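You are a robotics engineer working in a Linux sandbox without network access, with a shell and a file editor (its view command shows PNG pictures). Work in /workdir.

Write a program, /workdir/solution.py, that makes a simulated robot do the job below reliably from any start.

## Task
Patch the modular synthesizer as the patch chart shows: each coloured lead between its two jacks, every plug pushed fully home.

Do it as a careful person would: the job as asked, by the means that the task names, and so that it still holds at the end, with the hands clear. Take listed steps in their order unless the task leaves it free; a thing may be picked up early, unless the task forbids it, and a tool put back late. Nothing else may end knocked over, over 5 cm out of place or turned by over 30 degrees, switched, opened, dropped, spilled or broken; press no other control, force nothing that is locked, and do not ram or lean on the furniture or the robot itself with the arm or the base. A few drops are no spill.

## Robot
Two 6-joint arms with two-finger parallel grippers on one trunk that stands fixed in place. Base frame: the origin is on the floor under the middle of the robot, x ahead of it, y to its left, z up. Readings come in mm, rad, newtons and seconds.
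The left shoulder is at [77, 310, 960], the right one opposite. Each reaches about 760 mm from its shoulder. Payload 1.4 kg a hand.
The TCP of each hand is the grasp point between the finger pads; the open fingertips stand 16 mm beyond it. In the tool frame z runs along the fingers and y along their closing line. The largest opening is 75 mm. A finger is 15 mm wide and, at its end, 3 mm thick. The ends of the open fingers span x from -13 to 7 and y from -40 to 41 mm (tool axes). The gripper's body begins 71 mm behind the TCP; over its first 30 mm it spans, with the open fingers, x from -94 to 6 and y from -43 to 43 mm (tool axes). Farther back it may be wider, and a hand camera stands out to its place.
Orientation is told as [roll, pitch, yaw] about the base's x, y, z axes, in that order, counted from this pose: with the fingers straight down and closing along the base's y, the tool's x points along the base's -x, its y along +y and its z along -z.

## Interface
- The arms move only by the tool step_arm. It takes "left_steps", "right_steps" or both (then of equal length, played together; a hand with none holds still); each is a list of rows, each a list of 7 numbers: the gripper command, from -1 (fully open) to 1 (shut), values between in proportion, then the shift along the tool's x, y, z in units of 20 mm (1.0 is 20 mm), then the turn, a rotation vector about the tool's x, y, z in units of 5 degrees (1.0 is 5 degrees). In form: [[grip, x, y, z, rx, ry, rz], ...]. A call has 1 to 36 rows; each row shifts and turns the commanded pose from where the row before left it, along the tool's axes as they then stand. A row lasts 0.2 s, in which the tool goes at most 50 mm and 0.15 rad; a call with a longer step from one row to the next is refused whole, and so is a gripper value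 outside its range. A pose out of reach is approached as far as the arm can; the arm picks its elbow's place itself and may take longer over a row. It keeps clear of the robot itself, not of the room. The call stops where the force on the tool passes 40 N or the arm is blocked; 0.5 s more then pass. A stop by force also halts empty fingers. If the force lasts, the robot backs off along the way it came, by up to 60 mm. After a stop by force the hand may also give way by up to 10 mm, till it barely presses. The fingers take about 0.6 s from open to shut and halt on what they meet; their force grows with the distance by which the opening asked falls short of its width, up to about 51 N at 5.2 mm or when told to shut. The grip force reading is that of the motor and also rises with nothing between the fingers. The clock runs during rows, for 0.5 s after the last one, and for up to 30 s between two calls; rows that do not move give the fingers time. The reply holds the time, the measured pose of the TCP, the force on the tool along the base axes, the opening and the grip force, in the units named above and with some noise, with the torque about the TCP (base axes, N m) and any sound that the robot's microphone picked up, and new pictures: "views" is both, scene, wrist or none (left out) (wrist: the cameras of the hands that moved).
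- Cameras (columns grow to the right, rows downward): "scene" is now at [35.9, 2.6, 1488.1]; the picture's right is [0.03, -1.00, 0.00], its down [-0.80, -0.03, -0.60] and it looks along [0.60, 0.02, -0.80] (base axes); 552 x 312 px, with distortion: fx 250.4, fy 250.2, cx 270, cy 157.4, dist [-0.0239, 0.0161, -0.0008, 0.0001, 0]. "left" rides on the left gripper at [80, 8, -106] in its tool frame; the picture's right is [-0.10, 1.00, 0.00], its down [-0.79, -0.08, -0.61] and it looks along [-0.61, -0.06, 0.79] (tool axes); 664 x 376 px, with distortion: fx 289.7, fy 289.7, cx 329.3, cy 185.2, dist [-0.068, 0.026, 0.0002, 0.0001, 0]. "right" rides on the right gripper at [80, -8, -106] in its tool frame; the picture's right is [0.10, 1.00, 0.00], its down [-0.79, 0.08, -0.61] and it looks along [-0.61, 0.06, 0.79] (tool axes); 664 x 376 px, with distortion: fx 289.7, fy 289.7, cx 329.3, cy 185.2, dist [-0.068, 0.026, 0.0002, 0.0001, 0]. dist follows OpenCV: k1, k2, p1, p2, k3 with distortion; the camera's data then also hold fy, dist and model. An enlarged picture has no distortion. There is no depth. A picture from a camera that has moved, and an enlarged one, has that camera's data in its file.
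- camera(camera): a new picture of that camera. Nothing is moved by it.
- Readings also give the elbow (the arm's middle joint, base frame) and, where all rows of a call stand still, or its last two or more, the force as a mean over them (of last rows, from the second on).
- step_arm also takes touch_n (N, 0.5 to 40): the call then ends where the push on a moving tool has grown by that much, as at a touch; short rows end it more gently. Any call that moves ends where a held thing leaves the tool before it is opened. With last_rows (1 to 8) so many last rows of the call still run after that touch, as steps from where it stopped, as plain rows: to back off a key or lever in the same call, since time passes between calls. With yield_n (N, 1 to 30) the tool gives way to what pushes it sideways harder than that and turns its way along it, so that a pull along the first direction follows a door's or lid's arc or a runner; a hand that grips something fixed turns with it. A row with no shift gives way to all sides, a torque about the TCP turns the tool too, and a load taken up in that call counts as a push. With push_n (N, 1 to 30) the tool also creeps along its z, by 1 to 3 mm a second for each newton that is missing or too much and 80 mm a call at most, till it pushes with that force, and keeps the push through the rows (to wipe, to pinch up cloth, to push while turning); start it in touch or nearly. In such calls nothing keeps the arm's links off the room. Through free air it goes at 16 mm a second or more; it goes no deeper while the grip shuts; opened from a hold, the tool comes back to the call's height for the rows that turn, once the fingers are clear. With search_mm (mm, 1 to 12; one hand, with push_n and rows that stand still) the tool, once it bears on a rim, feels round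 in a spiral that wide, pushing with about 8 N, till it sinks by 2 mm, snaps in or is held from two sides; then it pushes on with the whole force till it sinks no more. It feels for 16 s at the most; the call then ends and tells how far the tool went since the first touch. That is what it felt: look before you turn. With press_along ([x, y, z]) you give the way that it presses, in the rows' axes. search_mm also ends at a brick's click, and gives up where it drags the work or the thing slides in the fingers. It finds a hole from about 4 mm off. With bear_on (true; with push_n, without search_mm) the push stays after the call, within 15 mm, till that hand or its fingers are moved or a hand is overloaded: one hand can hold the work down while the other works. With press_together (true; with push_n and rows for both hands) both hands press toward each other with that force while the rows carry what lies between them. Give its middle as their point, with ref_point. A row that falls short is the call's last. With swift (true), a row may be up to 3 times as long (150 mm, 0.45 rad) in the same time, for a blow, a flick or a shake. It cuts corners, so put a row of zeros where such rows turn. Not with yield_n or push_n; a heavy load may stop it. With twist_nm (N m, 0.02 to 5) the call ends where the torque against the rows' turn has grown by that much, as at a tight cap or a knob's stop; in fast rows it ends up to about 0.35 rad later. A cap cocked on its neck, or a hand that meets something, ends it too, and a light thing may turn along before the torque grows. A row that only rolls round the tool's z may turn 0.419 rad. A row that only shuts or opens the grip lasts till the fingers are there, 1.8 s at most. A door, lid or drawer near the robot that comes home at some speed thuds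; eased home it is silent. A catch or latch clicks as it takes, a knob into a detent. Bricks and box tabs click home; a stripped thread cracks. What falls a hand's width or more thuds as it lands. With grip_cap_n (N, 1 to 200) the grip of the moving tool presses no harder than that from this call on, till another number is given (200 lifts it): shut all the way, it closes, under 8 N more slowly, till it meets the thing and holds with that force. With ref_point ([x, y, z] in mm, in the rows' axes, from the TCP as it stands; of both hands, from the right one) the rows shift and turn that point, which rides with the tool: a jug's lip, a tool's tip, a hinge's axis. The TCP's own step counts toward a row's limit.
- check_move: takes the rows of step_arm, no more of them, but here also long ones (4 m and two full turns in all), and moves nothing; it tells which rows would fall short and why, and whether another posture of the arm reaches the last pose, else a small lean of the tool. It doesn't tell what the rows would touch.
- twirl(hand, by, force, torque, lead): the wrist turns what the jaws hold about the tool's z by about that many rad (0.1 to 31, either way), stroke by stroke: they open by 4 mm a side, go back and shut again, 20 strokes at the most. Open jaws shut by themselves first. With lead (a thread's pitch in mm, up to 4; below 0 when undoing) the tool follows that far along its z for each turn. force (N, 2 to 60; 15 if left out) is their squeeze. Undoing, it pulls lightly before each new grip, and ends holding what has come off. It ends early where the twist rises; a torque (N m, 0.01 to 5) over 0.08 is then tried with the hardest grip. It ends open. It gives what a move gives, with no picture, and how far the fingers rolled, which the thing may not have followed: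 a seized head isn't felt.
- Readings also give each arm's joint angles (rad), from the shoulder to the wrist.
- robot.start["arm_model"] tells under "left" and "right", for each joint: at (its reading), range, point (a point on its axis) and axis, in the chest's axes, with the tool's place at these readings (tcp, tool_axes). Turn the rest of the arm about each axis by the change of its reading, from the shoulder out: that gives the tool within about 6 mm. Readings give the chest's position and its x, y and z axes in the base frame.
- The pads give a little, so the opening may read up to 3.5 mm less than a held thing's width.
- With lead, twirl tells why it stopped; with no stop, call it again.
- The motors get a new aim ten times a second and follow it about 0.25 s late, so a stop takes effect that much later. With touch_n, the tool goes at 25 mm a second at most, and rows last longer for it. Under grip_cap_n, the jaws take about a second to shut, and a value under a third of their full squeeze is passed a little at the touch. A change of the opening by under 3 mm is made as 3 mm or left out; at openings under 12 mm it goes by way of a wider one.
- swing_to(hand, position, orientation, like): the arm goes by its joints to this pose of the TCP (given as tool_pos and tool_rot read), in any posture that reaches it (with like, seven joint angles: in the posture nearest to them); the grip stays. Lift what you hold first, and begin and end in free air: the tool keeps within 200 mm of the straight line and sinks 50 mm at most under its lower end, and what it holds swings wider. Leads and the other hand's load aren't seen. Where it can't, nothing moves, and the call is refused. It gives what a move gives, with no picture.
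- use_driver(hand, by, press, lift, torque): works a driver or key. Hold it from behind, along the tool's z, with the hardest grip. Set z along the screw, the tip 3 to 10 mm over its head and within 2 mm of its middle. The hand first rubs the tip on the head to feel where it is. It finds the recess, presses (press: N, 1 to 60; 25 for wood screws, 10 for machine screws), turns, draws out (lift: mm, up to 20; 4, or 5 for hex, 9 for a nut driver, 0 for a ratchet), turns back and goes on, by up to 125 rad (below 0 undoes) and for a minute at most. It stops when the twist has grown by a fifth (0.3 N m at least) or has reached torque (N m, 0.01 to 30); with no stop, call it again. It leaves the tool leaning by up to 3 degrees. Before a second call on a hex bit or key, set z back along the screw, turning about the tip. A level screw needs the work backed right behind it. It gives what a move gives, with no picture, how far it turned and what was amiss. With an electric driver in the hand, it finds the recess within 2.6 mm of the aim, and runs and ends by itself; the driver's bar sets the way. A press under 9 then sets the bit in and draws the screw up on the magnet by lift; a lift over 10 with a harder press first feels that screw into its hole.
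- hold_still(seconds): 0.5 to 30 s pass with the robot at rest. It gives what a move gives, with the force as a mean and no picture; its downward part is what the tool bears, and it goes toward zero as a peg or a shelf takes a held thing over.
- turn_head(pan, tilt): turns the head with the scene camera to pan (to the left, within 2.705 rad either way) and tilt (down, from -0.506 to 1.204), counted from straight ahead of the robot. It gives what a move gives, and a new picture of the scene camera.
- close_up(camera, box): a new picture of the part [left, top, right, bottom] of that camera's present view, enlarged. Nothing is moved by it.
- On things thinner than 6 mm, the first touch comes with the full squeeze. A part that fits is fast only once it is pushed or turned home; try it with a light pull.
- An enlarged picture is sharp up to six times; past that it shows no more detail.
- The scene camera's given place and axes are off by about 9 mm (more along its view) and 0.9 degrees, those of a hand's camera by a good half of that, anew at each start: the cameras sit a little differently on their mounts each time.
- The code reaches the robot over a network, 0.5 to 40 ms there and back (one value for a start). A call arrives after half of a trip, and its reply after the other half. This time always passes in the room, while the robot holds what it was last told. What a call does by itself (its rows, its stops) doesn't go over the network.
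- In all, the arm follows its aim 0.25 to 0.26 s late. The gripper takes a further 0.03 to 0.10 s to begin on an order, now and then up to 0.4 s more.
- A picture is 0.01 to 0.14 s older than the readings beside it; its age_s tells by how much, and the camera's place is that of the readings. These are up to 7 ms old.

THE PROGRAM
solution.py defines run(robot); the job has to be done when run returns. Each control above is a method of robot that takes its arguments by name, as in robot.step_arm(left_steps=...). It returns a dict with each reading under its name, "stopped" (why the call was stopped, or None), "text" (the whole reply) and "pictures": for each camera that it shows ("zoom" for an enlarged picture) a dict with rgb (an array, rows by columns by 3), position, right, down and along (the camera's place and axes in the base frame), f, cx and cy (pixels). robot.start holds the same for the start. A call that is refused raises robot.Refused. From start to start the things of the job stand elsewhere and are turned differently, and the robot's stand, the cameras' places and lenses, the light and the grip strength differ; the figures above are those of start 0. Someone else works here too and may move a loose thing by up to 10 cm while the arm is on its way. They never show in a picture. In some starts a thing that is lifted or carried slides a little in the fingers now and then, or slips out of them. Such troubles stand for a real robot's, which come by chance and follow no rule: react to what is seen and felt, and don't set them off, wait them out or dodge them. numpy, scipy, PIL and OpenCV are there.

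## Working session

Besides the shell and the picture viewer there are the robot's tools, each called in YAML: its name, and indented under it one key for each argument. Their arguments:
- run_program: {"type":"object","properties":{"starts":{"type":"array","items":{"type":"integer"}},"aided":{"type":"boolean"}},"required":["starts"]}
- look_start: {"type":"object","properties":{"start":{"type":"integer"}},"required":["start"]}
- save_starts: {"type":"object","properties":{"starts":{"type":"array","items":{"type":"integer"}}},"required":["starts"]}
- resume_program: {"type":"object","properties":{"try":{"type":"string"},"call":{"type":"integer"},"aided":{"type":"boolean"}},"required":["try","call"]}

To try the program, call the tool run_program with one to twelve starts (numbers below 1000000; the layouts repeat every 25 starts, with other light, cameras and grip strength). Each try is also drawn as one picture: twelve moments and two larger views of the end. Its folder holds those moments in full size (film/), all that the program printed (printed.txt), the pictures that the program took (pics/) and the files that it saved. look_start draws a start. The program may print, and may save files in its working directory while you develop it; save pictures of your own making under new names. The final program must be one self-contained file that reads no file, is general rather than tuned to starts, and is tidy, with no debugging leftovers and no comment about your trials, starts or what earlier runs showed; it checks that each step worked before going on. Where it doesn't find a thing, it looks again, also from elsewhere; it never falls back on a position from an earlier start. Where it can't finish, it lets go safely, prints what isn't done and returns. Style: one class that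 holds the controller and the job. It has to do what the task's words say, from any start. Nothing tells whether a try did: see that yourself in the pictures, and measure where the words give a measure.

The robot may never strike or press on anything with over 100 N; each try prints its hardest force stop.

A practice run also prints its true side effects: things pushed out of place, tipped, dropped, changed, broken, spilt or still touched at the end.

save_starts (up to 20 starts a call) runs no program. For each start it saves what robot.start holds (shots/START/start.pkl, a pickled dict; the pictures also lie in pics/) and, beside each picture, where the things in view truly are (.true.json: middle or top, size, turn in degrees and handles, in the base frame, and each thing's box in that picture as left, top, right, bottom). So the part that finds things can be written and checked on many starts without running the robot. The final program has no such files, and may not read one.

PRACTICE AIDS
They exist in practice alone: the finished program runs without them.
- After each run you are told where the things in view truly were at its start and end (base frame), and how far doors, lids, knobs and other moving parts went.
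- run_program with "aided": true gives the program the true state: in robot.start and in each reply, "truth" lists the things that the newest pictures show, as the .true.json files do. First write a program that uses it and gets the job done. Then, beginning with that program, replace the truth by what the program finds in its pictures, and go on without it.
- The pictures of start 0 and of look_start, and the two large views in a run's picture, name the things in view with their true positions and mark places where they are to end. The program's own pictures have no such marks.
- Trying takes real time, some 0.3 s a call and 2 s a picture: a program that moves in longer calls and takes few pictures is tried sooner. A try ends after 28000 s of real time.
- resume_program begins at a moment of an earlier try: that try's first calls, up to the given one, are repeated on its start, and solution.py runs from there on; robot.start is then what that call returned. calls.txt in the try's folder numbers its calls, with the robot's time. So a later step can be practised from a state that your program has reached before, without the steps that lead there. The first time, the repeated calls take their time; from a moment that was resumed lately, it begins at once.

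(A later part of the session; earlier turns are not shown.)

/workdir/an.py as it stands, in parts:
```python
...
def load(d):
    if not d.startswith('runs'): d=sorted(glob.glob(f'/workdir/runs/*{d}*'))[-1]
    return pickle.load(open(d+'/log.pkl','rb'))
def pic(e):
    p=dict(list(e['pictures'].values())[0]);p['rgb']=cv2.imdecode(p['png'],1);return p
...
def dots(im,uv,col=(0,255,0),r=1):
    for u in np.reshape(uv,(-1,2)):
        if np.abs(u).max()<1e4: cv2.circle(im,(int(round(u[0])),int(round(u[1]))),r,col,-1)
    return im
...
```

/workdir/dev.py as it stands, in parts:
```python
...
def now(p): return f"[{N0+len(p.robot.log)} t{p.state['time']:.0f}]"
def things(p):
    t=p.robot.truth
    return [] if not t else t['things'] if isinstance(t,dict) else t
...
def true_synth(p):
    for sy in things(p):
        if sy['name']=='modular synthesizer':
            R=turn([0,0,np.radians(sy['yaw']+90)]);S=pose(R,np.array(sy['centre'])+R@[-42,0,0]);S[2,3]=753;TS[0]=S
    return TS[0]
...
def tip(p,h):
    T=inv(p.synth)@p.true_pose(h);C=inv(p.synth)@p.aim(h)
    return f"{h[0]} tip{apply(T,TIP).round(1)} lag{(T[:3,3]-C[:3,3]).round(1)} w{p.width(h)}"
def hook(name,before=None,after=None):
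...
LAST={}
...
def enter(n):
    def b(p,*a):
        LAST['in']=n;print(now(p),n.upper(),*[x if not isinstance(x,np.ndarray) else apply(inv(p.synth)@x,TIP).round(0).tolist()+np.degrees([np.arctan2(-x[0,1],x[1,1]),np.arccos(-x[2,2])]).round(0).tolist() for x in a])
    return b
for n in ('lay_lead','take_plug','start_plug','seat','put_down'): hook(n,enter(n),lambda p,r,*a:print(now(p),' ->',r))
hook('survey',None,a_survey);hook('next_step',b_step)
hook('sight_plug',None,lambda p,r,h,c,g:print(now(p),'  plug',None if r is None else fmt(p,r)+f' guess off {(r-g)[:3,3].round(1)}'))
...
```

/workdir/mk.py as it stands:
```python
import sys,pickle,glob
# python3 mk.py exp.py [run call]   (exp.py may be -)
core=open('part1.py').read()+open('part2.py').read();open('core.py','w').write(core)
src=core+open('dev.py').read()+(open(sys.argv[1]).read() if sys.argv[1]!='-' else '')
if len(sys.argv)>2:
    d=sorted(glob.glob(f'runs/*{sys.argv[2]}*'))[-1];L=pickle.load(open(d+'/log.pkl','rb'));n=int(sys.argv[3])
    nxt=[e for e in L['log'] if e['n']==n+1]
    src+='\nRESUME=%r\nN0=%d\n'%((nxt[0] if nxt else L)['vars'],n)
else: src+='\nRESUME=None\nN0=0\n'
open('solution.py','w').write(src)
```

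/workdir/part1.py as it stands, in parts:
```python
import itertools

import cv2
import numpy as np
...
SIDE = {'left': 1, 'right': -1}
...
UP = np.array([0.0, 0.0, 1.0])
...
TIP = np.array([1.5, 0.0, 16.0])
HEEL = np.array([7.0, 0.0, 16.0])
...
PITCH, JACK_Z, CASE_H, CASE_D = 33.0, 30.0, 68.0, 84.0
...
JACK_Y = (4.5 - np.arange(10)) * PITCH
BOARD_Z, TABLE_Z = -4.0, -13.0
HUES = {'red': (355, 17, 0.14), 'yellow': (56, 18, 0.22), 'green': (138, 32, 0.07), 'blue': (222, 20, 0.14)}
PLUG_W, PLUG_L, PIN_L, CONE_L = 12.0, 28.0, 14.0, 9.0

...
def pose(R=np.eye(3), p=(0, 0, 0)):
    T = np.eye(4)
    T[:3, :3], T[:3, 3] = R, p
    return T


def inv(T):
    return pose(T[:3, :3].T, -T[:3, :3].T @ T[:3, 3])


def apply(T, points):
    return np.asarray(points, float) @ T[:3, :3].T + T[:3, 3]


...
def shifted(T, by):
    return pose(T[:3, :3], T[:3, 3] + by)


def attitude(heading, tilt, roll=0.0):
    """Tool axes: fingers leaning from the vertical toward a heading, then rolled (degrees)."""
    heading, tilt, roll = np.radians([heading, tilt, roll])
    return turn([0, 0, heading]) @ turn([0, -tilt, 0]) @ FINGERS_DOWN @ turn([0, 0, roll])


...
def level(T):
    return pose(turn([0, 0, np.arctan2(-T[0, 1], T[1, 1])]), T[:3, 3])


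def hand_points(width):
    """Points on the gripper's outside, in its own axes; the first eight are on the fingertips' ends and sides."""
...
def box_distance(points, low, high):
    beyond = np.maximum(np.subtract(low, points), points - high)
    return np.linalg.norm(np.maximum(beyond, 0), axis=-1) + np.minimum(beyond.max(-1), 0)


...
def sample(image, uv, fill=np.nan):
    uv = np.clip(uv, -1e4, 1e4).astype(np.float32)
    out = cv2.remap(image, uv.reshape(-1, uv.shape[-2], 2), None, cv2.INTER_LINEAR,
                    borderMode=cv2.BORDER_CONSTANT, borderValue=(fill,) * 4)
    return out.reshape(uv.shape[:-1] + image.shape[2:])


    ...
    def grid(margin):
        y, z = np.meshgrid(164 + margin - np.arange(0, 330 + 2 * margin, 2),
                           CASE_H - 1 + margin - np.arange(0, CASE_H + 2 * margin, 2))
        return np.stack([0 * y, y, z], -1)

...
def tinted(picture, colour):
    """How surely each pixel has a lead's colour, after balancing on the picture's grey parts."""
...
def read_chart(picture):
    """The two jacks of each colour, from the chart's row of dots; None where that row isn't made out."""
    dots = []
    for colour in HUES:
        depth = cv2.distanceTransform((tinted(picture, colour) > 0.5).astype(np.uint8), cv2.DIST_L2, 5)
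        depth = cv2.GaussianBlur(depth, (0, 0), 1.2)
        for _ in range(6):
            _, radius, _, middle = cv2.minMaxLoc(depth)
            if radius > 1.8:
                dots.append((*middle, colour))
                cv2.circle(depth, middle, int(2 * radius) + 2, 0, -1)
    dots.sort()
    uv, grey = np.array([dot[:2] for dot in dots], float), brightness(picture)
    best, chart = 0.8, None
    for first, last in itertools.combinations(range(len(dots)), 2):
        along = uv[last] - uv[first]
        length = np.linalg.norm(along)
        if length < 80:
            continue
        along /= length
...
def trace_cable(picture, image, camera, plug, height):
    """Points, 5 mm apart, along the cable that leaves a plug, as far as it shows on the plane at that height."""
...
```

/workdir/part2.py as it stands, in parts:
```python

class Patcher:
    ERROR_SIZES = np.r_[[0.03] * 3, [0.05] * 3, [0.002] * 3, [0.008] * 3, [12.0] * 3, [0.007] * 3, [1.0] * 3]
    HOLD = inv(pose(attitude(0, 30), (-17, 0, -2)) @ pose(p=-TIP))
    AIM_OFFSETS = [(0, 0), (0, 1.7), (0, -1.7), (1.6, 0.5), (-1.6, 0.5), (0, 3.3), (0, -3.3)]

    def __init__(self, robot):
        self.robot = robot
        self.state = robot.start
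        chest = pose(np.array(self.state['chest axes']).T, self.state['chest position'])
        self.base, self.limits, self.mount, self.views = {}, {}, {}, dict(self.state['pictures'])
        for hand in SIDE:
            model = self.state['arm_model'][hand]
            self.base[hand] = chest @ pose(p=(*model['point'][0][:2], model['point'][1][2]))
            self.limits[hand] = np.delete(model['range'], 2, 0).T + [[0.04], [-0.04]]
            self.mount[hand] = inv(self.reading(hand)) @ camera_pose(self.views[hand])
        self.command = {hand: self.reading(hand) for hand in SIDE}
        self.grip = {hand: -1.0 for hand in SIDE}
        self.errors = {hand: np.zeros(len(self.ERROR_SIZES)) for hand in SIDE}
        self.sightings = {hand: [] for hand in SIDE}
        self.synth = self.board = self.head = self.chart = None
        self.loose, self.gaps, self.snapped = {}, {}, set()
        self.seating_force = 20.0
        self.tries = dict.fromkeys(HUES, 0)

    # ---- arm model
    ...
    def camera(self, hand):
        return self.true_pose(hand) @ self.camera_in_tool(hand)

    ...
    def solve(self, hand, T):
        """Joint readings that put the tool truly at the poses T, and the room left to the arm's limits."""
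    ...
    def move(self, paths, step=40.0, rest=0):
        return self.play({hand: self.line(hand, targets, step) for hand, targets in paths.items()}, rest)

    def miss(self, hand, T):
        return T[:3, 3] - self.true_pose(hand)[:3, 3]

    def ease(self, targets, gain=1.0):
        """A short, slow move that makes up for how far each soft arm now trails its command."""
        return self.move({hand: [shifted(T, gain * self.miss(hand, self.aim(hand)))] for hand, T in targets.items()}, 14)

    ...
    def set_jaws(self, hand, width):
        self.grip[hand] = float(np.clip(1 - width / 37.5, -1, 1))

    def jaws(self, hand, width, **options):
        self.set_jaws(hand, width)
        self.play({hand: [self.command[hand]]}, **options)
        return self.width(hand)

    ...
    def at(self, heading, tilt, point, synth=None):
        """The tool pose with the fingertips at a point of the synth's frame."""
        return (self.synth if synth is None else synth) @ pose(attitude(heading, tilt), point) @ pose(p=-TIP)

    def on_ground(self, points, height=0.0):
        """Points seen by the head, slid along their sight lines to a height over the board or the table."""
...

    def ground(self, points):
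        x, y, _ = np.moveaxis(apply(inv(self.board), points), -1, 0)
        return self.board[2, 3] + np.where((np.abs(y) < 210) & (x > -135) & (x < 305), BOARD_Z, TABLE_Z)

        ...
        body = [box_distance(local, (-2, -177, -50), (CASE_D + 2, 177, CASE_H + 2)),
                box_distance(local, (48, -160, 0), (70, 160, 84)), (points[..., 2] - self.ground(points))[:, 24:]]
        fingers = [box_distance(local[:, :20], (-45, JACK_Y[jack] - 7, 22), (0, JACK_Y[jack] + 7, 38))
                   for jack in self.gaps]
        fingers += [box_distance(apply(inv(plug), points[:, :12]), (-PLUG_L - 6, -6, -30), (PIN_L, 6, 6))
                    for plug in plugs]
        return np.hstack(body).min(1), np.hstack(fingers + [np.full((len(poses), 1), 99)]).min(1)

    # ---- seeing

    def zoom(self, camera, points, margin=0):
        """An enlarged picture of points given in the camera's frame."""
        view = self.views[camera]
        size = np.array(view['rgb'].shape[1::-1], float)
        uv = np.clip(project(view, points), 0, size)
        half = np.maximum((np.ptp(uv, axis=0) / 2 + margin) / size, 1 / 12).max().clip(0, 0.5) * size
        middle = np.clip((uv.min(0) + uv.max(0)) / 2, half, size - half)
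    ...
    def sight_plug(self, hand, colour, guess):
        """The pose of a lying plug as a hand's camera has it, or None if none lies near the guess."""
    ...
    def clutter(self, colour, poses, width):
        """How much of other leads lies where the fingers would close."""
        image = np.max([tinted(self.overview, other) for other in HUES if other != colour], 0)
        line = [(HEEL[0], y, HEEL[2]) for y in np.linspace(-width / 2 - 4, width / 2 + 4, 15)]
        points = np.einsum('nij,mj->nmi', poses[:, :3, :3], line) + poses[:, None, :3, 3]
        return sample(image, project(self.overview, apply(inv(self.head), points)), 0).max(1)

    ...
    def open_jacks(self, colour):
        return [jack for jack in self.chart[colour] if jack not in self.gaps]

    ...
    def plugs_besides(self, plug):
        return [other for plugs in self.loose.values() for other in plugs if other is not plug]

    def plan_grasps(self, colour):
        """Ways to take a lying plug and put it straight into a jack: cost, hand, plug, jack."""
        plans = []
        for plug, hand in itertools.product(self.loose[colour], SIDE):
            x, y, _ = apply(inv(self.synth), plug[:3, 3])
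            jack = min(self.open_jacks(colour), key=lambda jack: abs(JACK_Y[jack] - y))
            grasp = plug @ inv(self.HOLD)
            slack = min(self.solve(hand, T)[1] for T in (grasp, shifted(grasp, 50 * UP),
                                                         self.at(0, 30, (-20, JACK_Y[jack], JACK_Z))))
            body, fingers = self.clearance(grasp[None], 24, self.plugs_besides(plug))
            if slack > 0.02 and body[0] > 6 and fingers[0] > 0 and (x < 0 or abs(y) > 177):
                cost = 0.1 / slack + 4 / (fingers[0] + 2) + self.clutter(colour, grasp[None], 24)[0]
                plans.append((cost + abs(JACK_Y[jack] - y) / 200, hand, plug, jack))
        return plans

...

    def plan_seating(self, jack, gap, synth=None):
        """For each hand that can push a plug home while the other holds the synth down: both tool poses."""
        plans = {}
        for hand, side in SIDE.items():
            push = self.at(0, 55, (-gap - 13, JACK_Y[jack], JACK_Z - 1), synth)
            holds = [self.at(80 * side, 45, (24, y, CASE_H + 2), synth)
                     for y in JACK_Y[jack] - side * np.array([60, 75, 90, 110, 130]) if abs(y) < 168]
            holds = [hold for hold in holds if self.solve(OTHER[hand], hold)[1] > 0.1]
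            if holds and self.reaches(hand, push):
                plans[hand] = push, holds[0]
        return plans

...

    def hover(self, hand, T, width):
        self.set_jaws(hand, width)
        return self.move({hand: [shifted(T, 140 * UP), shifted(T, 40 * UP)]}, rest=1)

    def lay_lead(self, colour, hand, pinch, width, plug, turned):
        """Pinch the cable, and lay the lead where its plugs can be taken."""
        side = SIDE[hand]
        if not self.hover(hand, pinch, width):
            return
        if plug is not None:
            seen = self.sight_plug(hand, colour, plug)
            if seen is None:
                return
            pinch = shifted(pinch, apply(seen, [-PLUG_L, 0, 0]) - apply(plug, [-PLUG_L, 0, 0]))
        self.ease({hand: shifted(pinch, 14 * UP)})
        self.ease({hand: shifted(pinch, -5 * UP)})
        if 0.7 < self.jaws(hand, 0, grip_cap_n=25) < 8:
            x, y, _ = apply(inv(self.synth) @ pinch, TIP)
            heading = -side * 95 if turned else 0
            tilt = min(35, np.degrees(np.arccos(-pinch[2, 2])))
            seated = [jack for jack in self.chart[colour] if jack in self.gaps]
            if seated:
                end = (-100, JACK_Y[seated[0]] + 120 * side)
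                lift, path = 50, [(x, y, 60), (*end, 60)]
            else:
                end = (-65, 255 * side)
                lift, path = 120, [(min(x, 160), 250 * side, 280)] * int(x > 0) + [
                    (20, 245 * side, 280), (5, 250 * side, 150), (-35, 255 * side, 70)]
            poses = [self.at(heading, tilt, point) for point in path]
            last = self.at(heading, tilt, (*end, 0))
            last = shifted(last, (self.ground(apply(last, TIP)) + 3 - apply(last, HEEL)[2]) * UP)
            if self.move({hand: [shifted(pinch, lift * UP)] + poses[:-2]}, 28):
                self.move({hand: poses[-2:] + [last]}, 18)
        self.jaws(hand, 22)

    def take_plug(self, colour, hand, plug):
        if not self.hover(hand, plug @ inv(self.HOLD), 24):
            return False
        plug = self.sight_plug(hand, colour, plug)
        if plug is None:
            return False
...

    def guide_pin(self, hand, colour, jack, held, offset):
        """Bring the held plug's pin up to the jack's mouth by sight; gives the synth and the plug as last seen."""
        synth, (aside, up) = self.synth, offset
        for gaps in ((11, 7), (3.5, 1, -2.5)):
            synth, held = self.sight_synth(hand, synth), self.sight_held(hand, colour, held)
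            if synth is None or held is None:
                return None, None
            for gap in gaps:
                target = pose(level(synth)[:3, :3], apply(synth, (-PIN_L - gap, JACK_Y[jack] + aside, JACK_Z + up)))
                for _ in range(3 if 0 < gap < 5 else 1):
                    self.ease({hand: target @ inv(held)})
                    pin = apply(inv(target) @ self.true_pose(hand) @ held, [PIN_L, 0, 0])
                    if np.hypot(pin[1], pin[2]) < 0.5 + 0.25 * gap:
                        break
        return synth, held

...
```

View /tmp/m2.png

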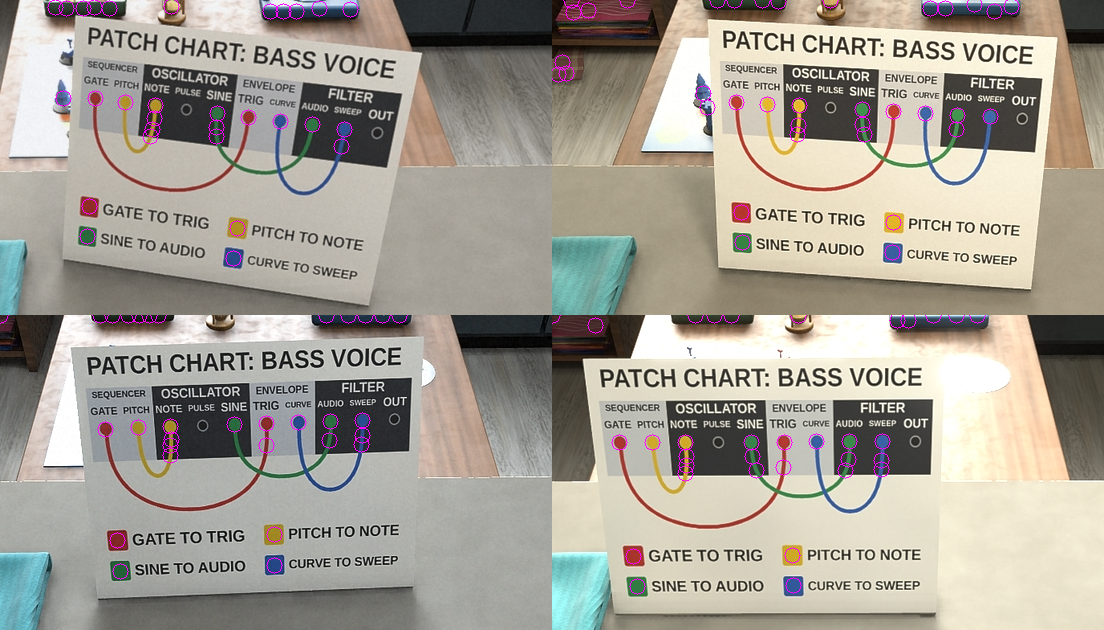

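View /tmp/m.png

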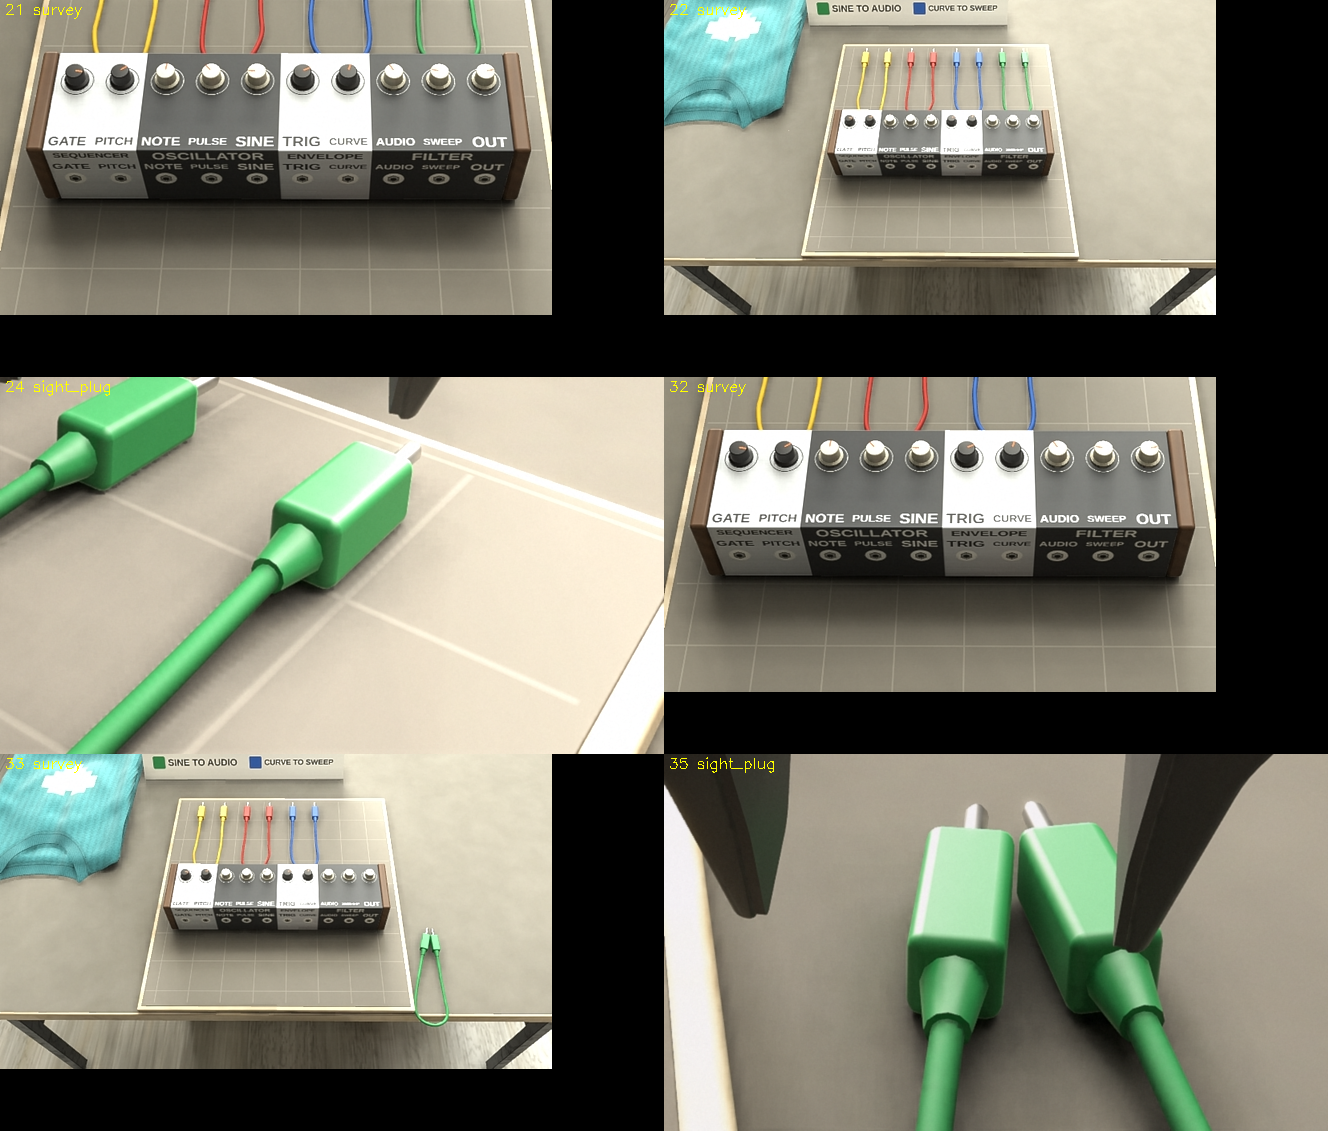

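```bash
cd /workdir && python3 - <<'E'
s=open('part1.py').read()
old=s[s.index("    dots = []\n    for colour in HUES:"):s.index("    dots.sort()")]
new='''    dots, ring = [], np.array([(np.cos(a), np.sin(a)) for a in np.arange(24) * np.pi / 12])
    for colour in HUES:
        image, found = tinted(picture, colour), []
        depth = cv2.GaussianBlur(cv2.distanceTransform((image > 0.5).astype(np.uint8), cv2.DIST_L2, 5), (0, 0), 1.2)
        while len(found) < 7 and depth.max() > 1.8:
            _, radius, _, middle = cv2.minMaxLoc(depth)
            cv2.circle(depth, middle, int(2 * radius) + 2, 0, -1)
            if sample(image, middle + (1.4 * radius + 2) * ring, 1).mean() < 0.25:
                found.append((*middle, colour))
        dots += found
'''
s=s.replace(old,new)
open('part1.py','w').write(s)
E
python3 mk.py - ; cat > /tmp/c.py <<'E'
exec(open('/workdir/an.py').read())
for d in sorted(glob.glob('runs/016*')+glob.glob('runs/007*')):
    L=load(d)
    for e in L['log'][:8]:
        if 'pictures' in e and e['name']=='close_up' and e['kw']['camera']=='scene':
            t=time.time();print(d,e['n'],read_chart(pic(e)),round(time.time()-t,2))
E
python3 /tmp/c.py
```

```text
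runs/007_start1 4 None 0.12
runs/007_start1 5 {'red': [0, 5], 'yellow': [1, 2], 'green': [4, 7], 'blue': [6, 8]} 0.07
runs/007_start1 6 None 0.06
runs/007_start10 4 None 0.17
runs/007_start10 5 {'red': [0, 5], 'yellow': [1, 2], 'green': [4, 7], 'blue': [6, 8]} 0.06
runs/007_start10 6 None 0.06
runs/007_start15 4 None 0.07
runs/007_start15 5 {'red': [0, 5], 'yellow': [1, 2], 'green': [4, 7], 'blue': [6, 8]} 0.06
runs/007_start15 6 None 0.05
runs/007_start21 4 None 0.05
runs/007_start21 5 {'red': [0, 5], 'yellow': [1, 2], 'green': [4, 7], 'blue': [6, 8]} 0.06
runs/007_start21 6 None 0.05
runs/007_start23 4 None 0.06
runs/007_start23 5 {'red': [0, 5], 'yellow': [1, 2], 'green': [4, 7], 'blue': [6, 8]} 0.06
runs/007_start23 6 None 0.05
runs/007_start6 4 None 0.05
runs/007_start6 5 {'red': [0, 5], 'yellow': [1, 2], 'green': [4, 7], 'blue': [6, 8]} 0.05
runs/007_start6 6 None 0.05
runs/016_start0 3 None 0.05
runs/016_start0 4 {'red': [0, 5], 'yellow': [1, 2], 'green': [4, 7], 'blue': [6, 8]} 0.05
runs/016_start0 5 None 0.05
runs/016_start0 6 None 0.05
runs/016_start0 7 {'red': [0, 5], 'yellow': [1, 2], 'green': [4, 7], 'blue': [6, 8]} 0.06
runs/016_start10 3 None 0.06
runs/016_start10 4 {'red': [0, 5], 'yellow': [1, 2], 'green': [4, 7], 'blue': [6, 8]} 0.06
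runs/016_start21 3 None 0.06
runs/016_start21 4 {'red': [0, 5], 'yellow': [1, 2], 'green': [4, 7], 'blue': [6, 8]} 0.05
runs/016_start21 5 None 0.06
runs/016_start21 6 None 0.05
runs/016_start21 7 {'red': [0, 5], 'yellow': [1, 2], 'green': [4, 7], 'blue': [6, 8]} 0.05
runs/016_start6 3 None 0.05
runs/016_start6 4 {'red': [0, 5], 'yellow': [1, 2], 'green': [4, 7], 'blue': [6, 8]} 0.05
runs/016_start6 5 None 0.05
runs/016_start6 6 None 0.05
runs/016_start6 7 {'red': [0, 5], 'yellow': [1, 2], 'green': [4, 7], 'blue': [6, 8]} 0.06
```

```bash
cd /workdir && python3 - <<'E'
s=open('part2.py').read()
def rep(a,b,new):
    global s
    s=s[:s.index(a)]+new+s[s.index(b):]
rep("    def ground(self, points):","    # ---- seeing",'''    def ground(self, points, margin=0):
        x, y, _ = np.moveaxis(apply(inv(self.board), points), -1, 0)
        on_board = (np.abs(y) < 210 + margin) & (np.abs(x - 85) < 220 + margin)
        return self.board[2, 3] + np.where(on_board, BOARD_Z, TABLE_Z)

    def clearance(self, poses, width, plugs):
        """The gripper's least distance from the synth and the ground, and that of its fingers from lesser things."""
        points = np.einsum('nij,mj->nmi', poses[:, :3, :3], hand_points(width)) + poses[:, None, :3, 3]
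        local, height = apply(inv(self.synth), points), points[..., 2] - self.ground(points, 4)
        body = [box_distance(local, (-2, -177, -50), (CASE_D + 2, 177, CASE_H + 2)),
                box_distance(local, (48, -160, 0), (70, 160, 84)), height[:, 24:]]
        fingers = [np.where(height[:, :8] < -5, -1, 99)]
        fingers += [box_distance(local[:, :20], (-45, JACK_Y[jack] - 7, 22), (0, JACK_Y[jack] + 7, 38))
                    for jack in self.gaps]
        fingers += [box_distance(apply(inv(plug), points[:, :12]), (-PLUG_L - 6, -6, -30), (PIN_L, 6, 6))
                    for plug in plugs]
        return np.hstack(body).min(1), np.hstack(fingers).min(1)

''')
rep("    def plan_grasps(self, colour):","    def plan_seating(",'''    def staleness(self, poses):
        """How often the fingers have been set down in about this way before."""
        count = np.zeros(len(poses))
        for T in self.attempts:
            count += (np.linalg.norm(poses[:, :3, 3] - T[:3, 3], axis=1)
                      + 30 * np.linalg.norm(poses[:, :3, 1] - T[:3, 1], axis=1)) < 12
        return count

    def plan_grasps(self, colour):
        """Ways to take a lying plug and put it straight into a jack: cost, hand, plug, jack."""
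        plans = []
        for plug, hand in itertools.product(self.loose[colour], SIDE):
            x, y, _ = apply(inv(self.synth), plug[:3, 3])
            jacks = sorted(self.open_jacks(colour), key=lambda jack: abs(JACK_Y[jack] - y))
            partners = [apply(inv(self.synth), other[:3, 3])[1] for other in self.loose[colour] if other is not plug]
            jack = jacks[-1] if partners and abs(y - JACK_Y[jacks[-1]]) < abs(partners[0] - JACK_Y[jacks[-1]]) < 160 else jacks[0]
            grasp = plug @ inv(self.HOLD)
            slack = min(self.solve(hand, T)[1] for T in (grasp, shifted(grasp, 50 * UP),
                                                         self.at(0, 30, (-20, JACK_Y[jack], JACK_Z))))
            body, fingers = np.ravel(self.clearance(grasp[None], 22, self.plugs_besides(plug)))
            stale = self.staleness(grasp[None])[0]
            if slack > 0.02 and body > 6 and fingers > 0 and stale < 2 and (x < 0 or abs(y) > 177):
                cost = 0.1 / slack + 4 / (fingers + 2) + self.clutter(colour, grasp[None], 24)[0] + 2 * stale
                plans.append((cost + abs(JACK_Y[jacks[0]] - y) / 100, hand, plug, jack))
        return plans

    def plan_pinches(self, colour):
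        """Ways to pinch a lead's cable so as to lay it elsewhere: cost, hand, pinch."""
        ends = [(plug, plug, range(3, 24, 2)) for plug in self.loose[colour]]
        if not ends:
            ends = [(None, self.synth @ pose(p=(-self.gaps[jack], JACK_Y[jack], JACK_Z)), range(18, 48, 2))
                    for jack in self.chart[colour] if jack in self.gaps]
        headings, tilts = (grid.ravel() for grid in np.meshgrid(np.arange(-114, 115, 6), np.arange(15, 49, 3)))
        attitudes = np.array([attitude(*pair) for pair in zip(headings, tilts)])
        plans = []
        for plug, end, places in ends:
            cable = trace_cable(self.overview, tinted(self.overview, colour), self.head, end, self.board[2, 3])
            for i, hand in itertools.product([i for i in places if i + 2 < len(cable)], SIDE):
                point, way, slip = self.on_ground(cable[i], 3) - 3 * UP, cable[i - 2] - cable[i + 2], 5 * i + 5
                if plug is None:
                    way, slip = -way, CABLE_L - slip
                turned = np.abs((np.degrees(np.arctan2(way[1], way[0])) - headings + 180) % 360 - 180)
                skew = np.minimum(turned, 180 - turned)
                poses = np.tile(np.eye(4), (len(headings), 1, 1))
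                poses[:, :3, :3], poses[:, :3, 3] = attitudes, point - attitudes @ (HEEL - [2, 0, 0])
                slack = self.solve(hand, poses)[1]
                for width, least, most in ((32, 0, 30), (42, 30, 45), (54, 45, 58)):
                    able = np.flatnonzero((slack > 0) & (skew >= least) & (skew < most))
                    if not len(able) or apply(inv(self.board), point)[0] < -128:
                        continue
                    body, fingers = self.clearance(poses[able], width, self.plugs_besides(None))
                    cost = (abs(slip - 30) / 40 + skew[able] / 30 + np.abs(tilts[able] - 25) / 15
                            + 0.1 / (slack[able] + 0.03) + np.maximum(25 - body, 0) / 6 + 4 * (turned[able] > 90)
                            + 5 * self.clutter(colour, poses[able], width) + 2 * self.staleness(poses[able])
                            + 99 * ((body < 8) | (fingers < 3)))
                    cost += 2 * (np.mean(JACK_Y[self.chart[colour]]) * SIDE[hand] < 0)
                    cost += 6 * any((other[1, 3] - point[1]) * SIDE[hand] > 0 and other[0, 3] > self.synth[0, 3] + CASE_D
                                    for name in HUES if name != colour for other in self.loose[name])
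                    best = able[cost.argmin()]
                    if cost.min() < 99:
                        pinch = Pinch(poses[best], width, plug, slip + PLUG_L + CONE_L, turned[best] > 90)
                        plans.append((cost.min(), hand, pinch))
        return plans

    def plan_spot(self, colour, hand, pinch, partner):
        """Where to set the pinching fingers down so that their plug lies free to be taken: x and y."""
        x, ys = max(-38 - pinch.lead, -128), np.arange(-330, 331, 10.0)
        spots = np.array([self.synth @ pose(p=(x + pinch.lead, y, 0)) for y in ys])
        spots[:, 2, 3] = self.ground(spots[:, :3, 3]) + PLUG_W / 2
        grasps, apart = spots @ inv(self.HOLD), np.abs(ys - partner)
        fingers = self.clearance(grasps, 44, self.plugs_besides(pinch.plug))[1]
        unfit = ((apart < 55) | (fingers < 0) | (self.solve(hand, grasps)[1] < 0.1)
                 | (self.ground(spots[:, :3, 3], 22) != self.ground(spots[:, :3, 3], -22))
                 | ((x + pinch.lead > -25) & (np.abs(ys) < 215)))
        cost = (np.abs(ys[:, None] - JACK_Y[self.open_jacks(colour)]).min(1) / 100 + np.maximum(apart - 90, 0) / 40
                + np.abs(ys - apply(inv(self.synth) @ pinch.pose, TIP)[1]) / 300
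                + 5 * self.clutter(colour, grasps, 56) + self.staleness(grasps) + 9 * unfit)
        return x, ys[cost.argmin()]

''')
rep("    def hover(self, hand","    def guide_pin(",'''    def hover(self, hand, T, width):
        self.attempts.append(T)
        self.set_jaws(hand, width)
        return self.move({hand: [shifted(T, 140 * UP), shifted(T, 40 * UP)]}, rest=1)

    def take_cable(self, colour, hand, pinch):
        T = pinch.pose
        if not self.hover(hand, T, pinch.width):
            return False
        if pinch.plug is not None:
            seen = self.sight_plug(hand, colour, pinch.plug)
            if seen is None:
                return False
            T = shifted(T, apply(seen, [-PLUG_L, 0, 0]) - apply(pinch.plug, [-PLUG_L, 0, 0]))
        self.ease({hand: shifted(T, 14 * UP)})
        self.ease({hand: shifted(T, -4 * UP)})
        return 0.7 < self.jaws(hand, 0, grip_cap_n=25) < 8

    def lay_lead(self, colour, hand, pinch):
        """Pinch the cable, and lay the lead where its plugs can be taken, apart from each other."""
        side, to_synth = SIDE[hand], inv(self.synth)
        x, y, _ = apply(to_synth @ pinch.pose, TIP)
        heading, tilt = -side * 95 * pinch.turned, min(35, np.degrees(np.arccos(-pinch.pose[2, 2])))
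        partners = [(0, JACK_Y[jack]) for jack in self.chart[colour] if jack in self.gaps]
        partners += [apply(to_synth, plug[:3, 3])[:2] for plug in self.loose[colour] if plug is not pinch.plug]
        if partners and partners[0][0] < CASE_D and x < CASE_D:
            end = self.plan_spot(colour, hand, pinch, partners[0][1])
            carry = [shifted(pinch.pose, 65 * UP)]
            lower = [self.at(heading, tilt, (end[0], y, 60)), self.at(heading, tilt, (*end, 55))]
        else:
            end = self.plan_spot(colour, hand, pinch, 260 * side)
            inward = -side * self.PRETURN * bool(partners and (partners[0][1] - y) * side < 0 and not pinch.turned)
            carry = [shifted(pinch.pose, 120 * UP), self.at(heading, tilt, (min(x, 160), 250 * side, 280)),
                     self.at(heading + inward, tilt, (0, 260 * side, 280))]
            lower = [self.at(heading + inward, tilt, (-15, 260 * side, 150)),
                     self.at(heading, tilt, (-55, (260 * side + end[1]) / 2, 70)), self.at(heading, tilt, (*end, 25))]
        last = self.at(heading, tilt, (*end, 0))
        last = shifted(last, (self.ground(apply(last, TIP)) + 3 - apply(last, HEEL)[2]) * UP)
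        if self.take_cable(colour, hand, pinch) and self.move({hand: carry}, 28):
            self.move({hand: lower + [last]}, 18)
        self.jaws(hand, 22)

    def take_plug(self, colour, hand, plug):
        if not self.hover(hand, plug @ inv(self.HOLD), 22):
            return False
        plug = self.sight_plug(hand, colour, plug)
        if plug is None:
            return False
        grasp = level(plug) @ inv(self.HOLD)
        self.ease({hand: shifted(grasp, 16 * UP)})
        if np.linalg.norm(self.miss(hand, grasp)[:2]) > 3:
            self.ease({hand: shifted(grasp, 12 * UP)})
        self.ease({hand: grasp})
        if self.miss(hand, grasp)[2] < -5:
            return False
        return 9 < self.jaws(hand, 0, grip_cap_n=200) < 13.5

''')
s=s.replace("        self.tries = dict.fromkeys(HUES, 0)\n","        self.tries, self.attempts = dict.fromkeys(HUES, 0), []\n")
s=s.replace("    AIM_OFFSETS =","    PRETURN = 35\n    AIM_OFFSETS =")
s=s.replace("\n\nclass Patcher:","\n\nPinch = namedtuple('Pinch', 'pose width plug lead turned')\n\n\nclass Patcher:",1)
open('part2.py','w').write(s)
s=open('part1.py').read()
s=s.replace("import itertools\n","import itertools\nfrom collections import namedtuple\n").replace("PLUG_W, PLUG_L, PIN_L, CONE_L = 12.0, 28.0, 14.0, 9.0","PLUG_W, PLUG_L, PIN_L, CONE_L, CABLE_L = 12.0, 28.0, 14.0, 9.0, 260.0")
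open('part1.py','w').write(s)
s=open('dev.py').read()
s=s.replace("LAST['in']=n;print(","LAST['in']=n;a=[y for x in a for y in ([x.pose,x.width,x.lead,x.turned] if isinstance(x,Pinch) else [x])];print(")
s=s.replace("hook('survey',None","hook('plan_spot',None,lambda p,r,*a:print(now(p),'  spot',r))\nhook('survey',None")
open('dev.py','w').write(s)
E
python3 mk.py - ; for s in 21 6; do python3 mock.py 007_start$s 2>&1 | grep -E '!!!|Error|^\{|SEAT|LAY|spot' | cut -c1-150| uniq -c | head -40; done
```

```text
      1 [7 t16] LAY_LEAD green right [213.0, -157.0, -2.0, 30.0, 36.0] 42 67.0 False
      1 [7 t16]   spot (-105.0, np.float64(-170.0))
      1 [29 t50] SEAT right 7 6.0
      2 !!!!! in synth left -4.889087296525858
      1 [53 t94] SEAT right 4 6.0
      2 !!!!! in synth left -4.889087296526107
      1 [60 t108] LAY_LEAD yellow left [211.0, 156.0, -2.0, -30.0, 42.0] 32 67.0 False
      1 [60 t108]   spot (-105.0, np.float64(170.0))
      1 [82 t144] SEAT left 1 6.0
      2 !!!!! in synth right -4.889087296525773
      1 [103 t176] SEAT left 2 6.0
      1 !!!!! in synth right -4.8890872965262275
      1 [110 t191] LAY_LEAD blue right [222.0, -66.0, -2.0, 54.0, 45.0] 54 57.0 False
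      1 [110 t191]   spot (-95.0, np.float64(-170.0))
      1 [132 t225] SEAT right 8 6.0
      2 !!!!! in synth left -4.889087296526142
      1 [153 t258] SEAT right 6 6.0
      2 !!!!! in synth left -4.889087296526121
      1 [160 t273] LAY_LEAD red right [223.0, 24.0, -1.0, 54.0, 48.0] 54 57.0 False
      1 [160 t273]   spot (-95.0, np.float64(-170.0))
      1 {7: 0, 4: 0, 1: 0, 2: 0, 8: 0, 6: 0} {1, 2, 4, 6, 7, 8} 292.5999999999996 168
      1 [7 t15] LAY_LEAD yellow left [211.0, 156.0, -2.0, -30.0, 36.0] 42 67.0 False
      1 [7 t15]   spot (-105.0, np.float64(170.0))
      1 [29 t49] SEAT left 1 6.0
      2 !!!!! in synth right -4.889087296525972
      1 [53 t92] SEAT left 2 6.0
      2 !!!!! in synth right -4.889087296525844
      1 [60 t108] LAY_LEAD green right [213.0, -156.0, -2.0, 30.0, 39.0] 32 67.0 False
      1 [60 t108]   spot (-105.0, np.float64(-170.0))
      1 [82 t144] SEAT right 7 6.0
      2 !!!!! in synth left -4.889087296525865
      1 [103 t176] SEAT right 4 6.0
      2 !!!!! in synth left -4.889087296526085
      1 [110 t191] LAY_LEAD red left [201.0, 66.0, -2.0, -60.0, 42.0] 54 77.0 False
      1 [110 t191]   spot (-115.0, np.float64(170.0))
      1 [132 t226] SEAT left 0 6.0
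      2 !!!!! in synth right -4.889087296526078
      1 [153 t259] SEAT left 5 6.0
      2 !!!!! in synth right -4.889087296525972
      1 [160 t273] LAY_LEAD blue right [201.0, -66.0, -1.0, 54.0, 48.0] 54 77.0 False
      1 [160 t273]   spot (-115.0, np.float64(-170.0))
      1 [182 t310] SEAT right 8 6.0
      1 !!!!! in synth left -4.889087296525865
      1 [203 t341] SEAT right 6 6.0
      2 !!!!! in synth left -4.8890872965260925
      1 {1: 0, 2: 0, 7: 0, 4: 0, 0: 0, 5: 0, 8: 0, 6: 0} {0, 1, 2, 4, 5, 6, 7, 8} 356.19999999999925 210
```

```bash
cd /workdir && python3 - <<'E'
s=open('part2.py').read()
s=s.replace("self.tries, self.attempts = dict.fromkeys(HUES, 0), []","self.tries, self.attempts = dict.fromkeys(HUES, 0), {colour: [] for colour in HUES}")
s=s.replace("def staleness(self, poses)","def staleness(self, colour, poses)").replace("for T in self.attempts:","for T in self.attempts[colour]:").replace("self.staleness(grasp","self.staleness(colour, grasp").replace("self.staleness(poses","self.staleness(colour, poses")
s=s.replace("def hover(self, hand, T, width):\n        self.attempts.append(T)","def hover(self, colour, hand, T, width):\n        self.attempts[colour].append(T)").replace("self.hover(hand","self.hover(colour, hand")
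open('part2.py','w').write(s)
E
cat > e1.py <<'E'
def STOP(p): return p.state['time']>85
def allplugs(p):
    S=true_synth(p)
    print('    TRUTH',[(apply(inv(S),a['centre']).round().tolist(),round(a['yaw']%180-90),a['tilt']) for a in things(p) if a['name']=='patch plug' and apply(inv(S),a['centre'])[0]<200])
def a_move(p,r,paths,step=40,**k):
    if LAST.get('in')=='lay_lead' and step==28:
        p.robot.camera(camera='scene');print(now(p),'carried',tip(p,list(paths)[0]));allplugs(p)
hook('move',None,a_move)
_pp=Patcher.plan_pinches
def pp(p,c):
    y=p.board[1,3];k=int(np.argmin(np.abs(np.array([-120,-70,-20,30,80])-y)))
    p.PRETURN=[35,35,35,55,0][k]
    pl=_pp(p,c)
    if k==2 and len(p.loose[c])==2:
        inner=min(p.loose[c],key=lambda T:abs(T[1,3]-y));pl=[x for x in pl if x[2].plug is inner]
    return pl
Patcher.plan_pinches=pp
E
python3 mk.py e1.py; python3 mock.py 007_start21 2>&1 | tail -1
```

```text
{7: 0, 4: 0, 1: 0, 2: 0, 8: 0, 6: 0, 5: 0, 0: 0} {0, 1, 2, 4, 5, 6, 7, 8} 359.9999999999992 210
```

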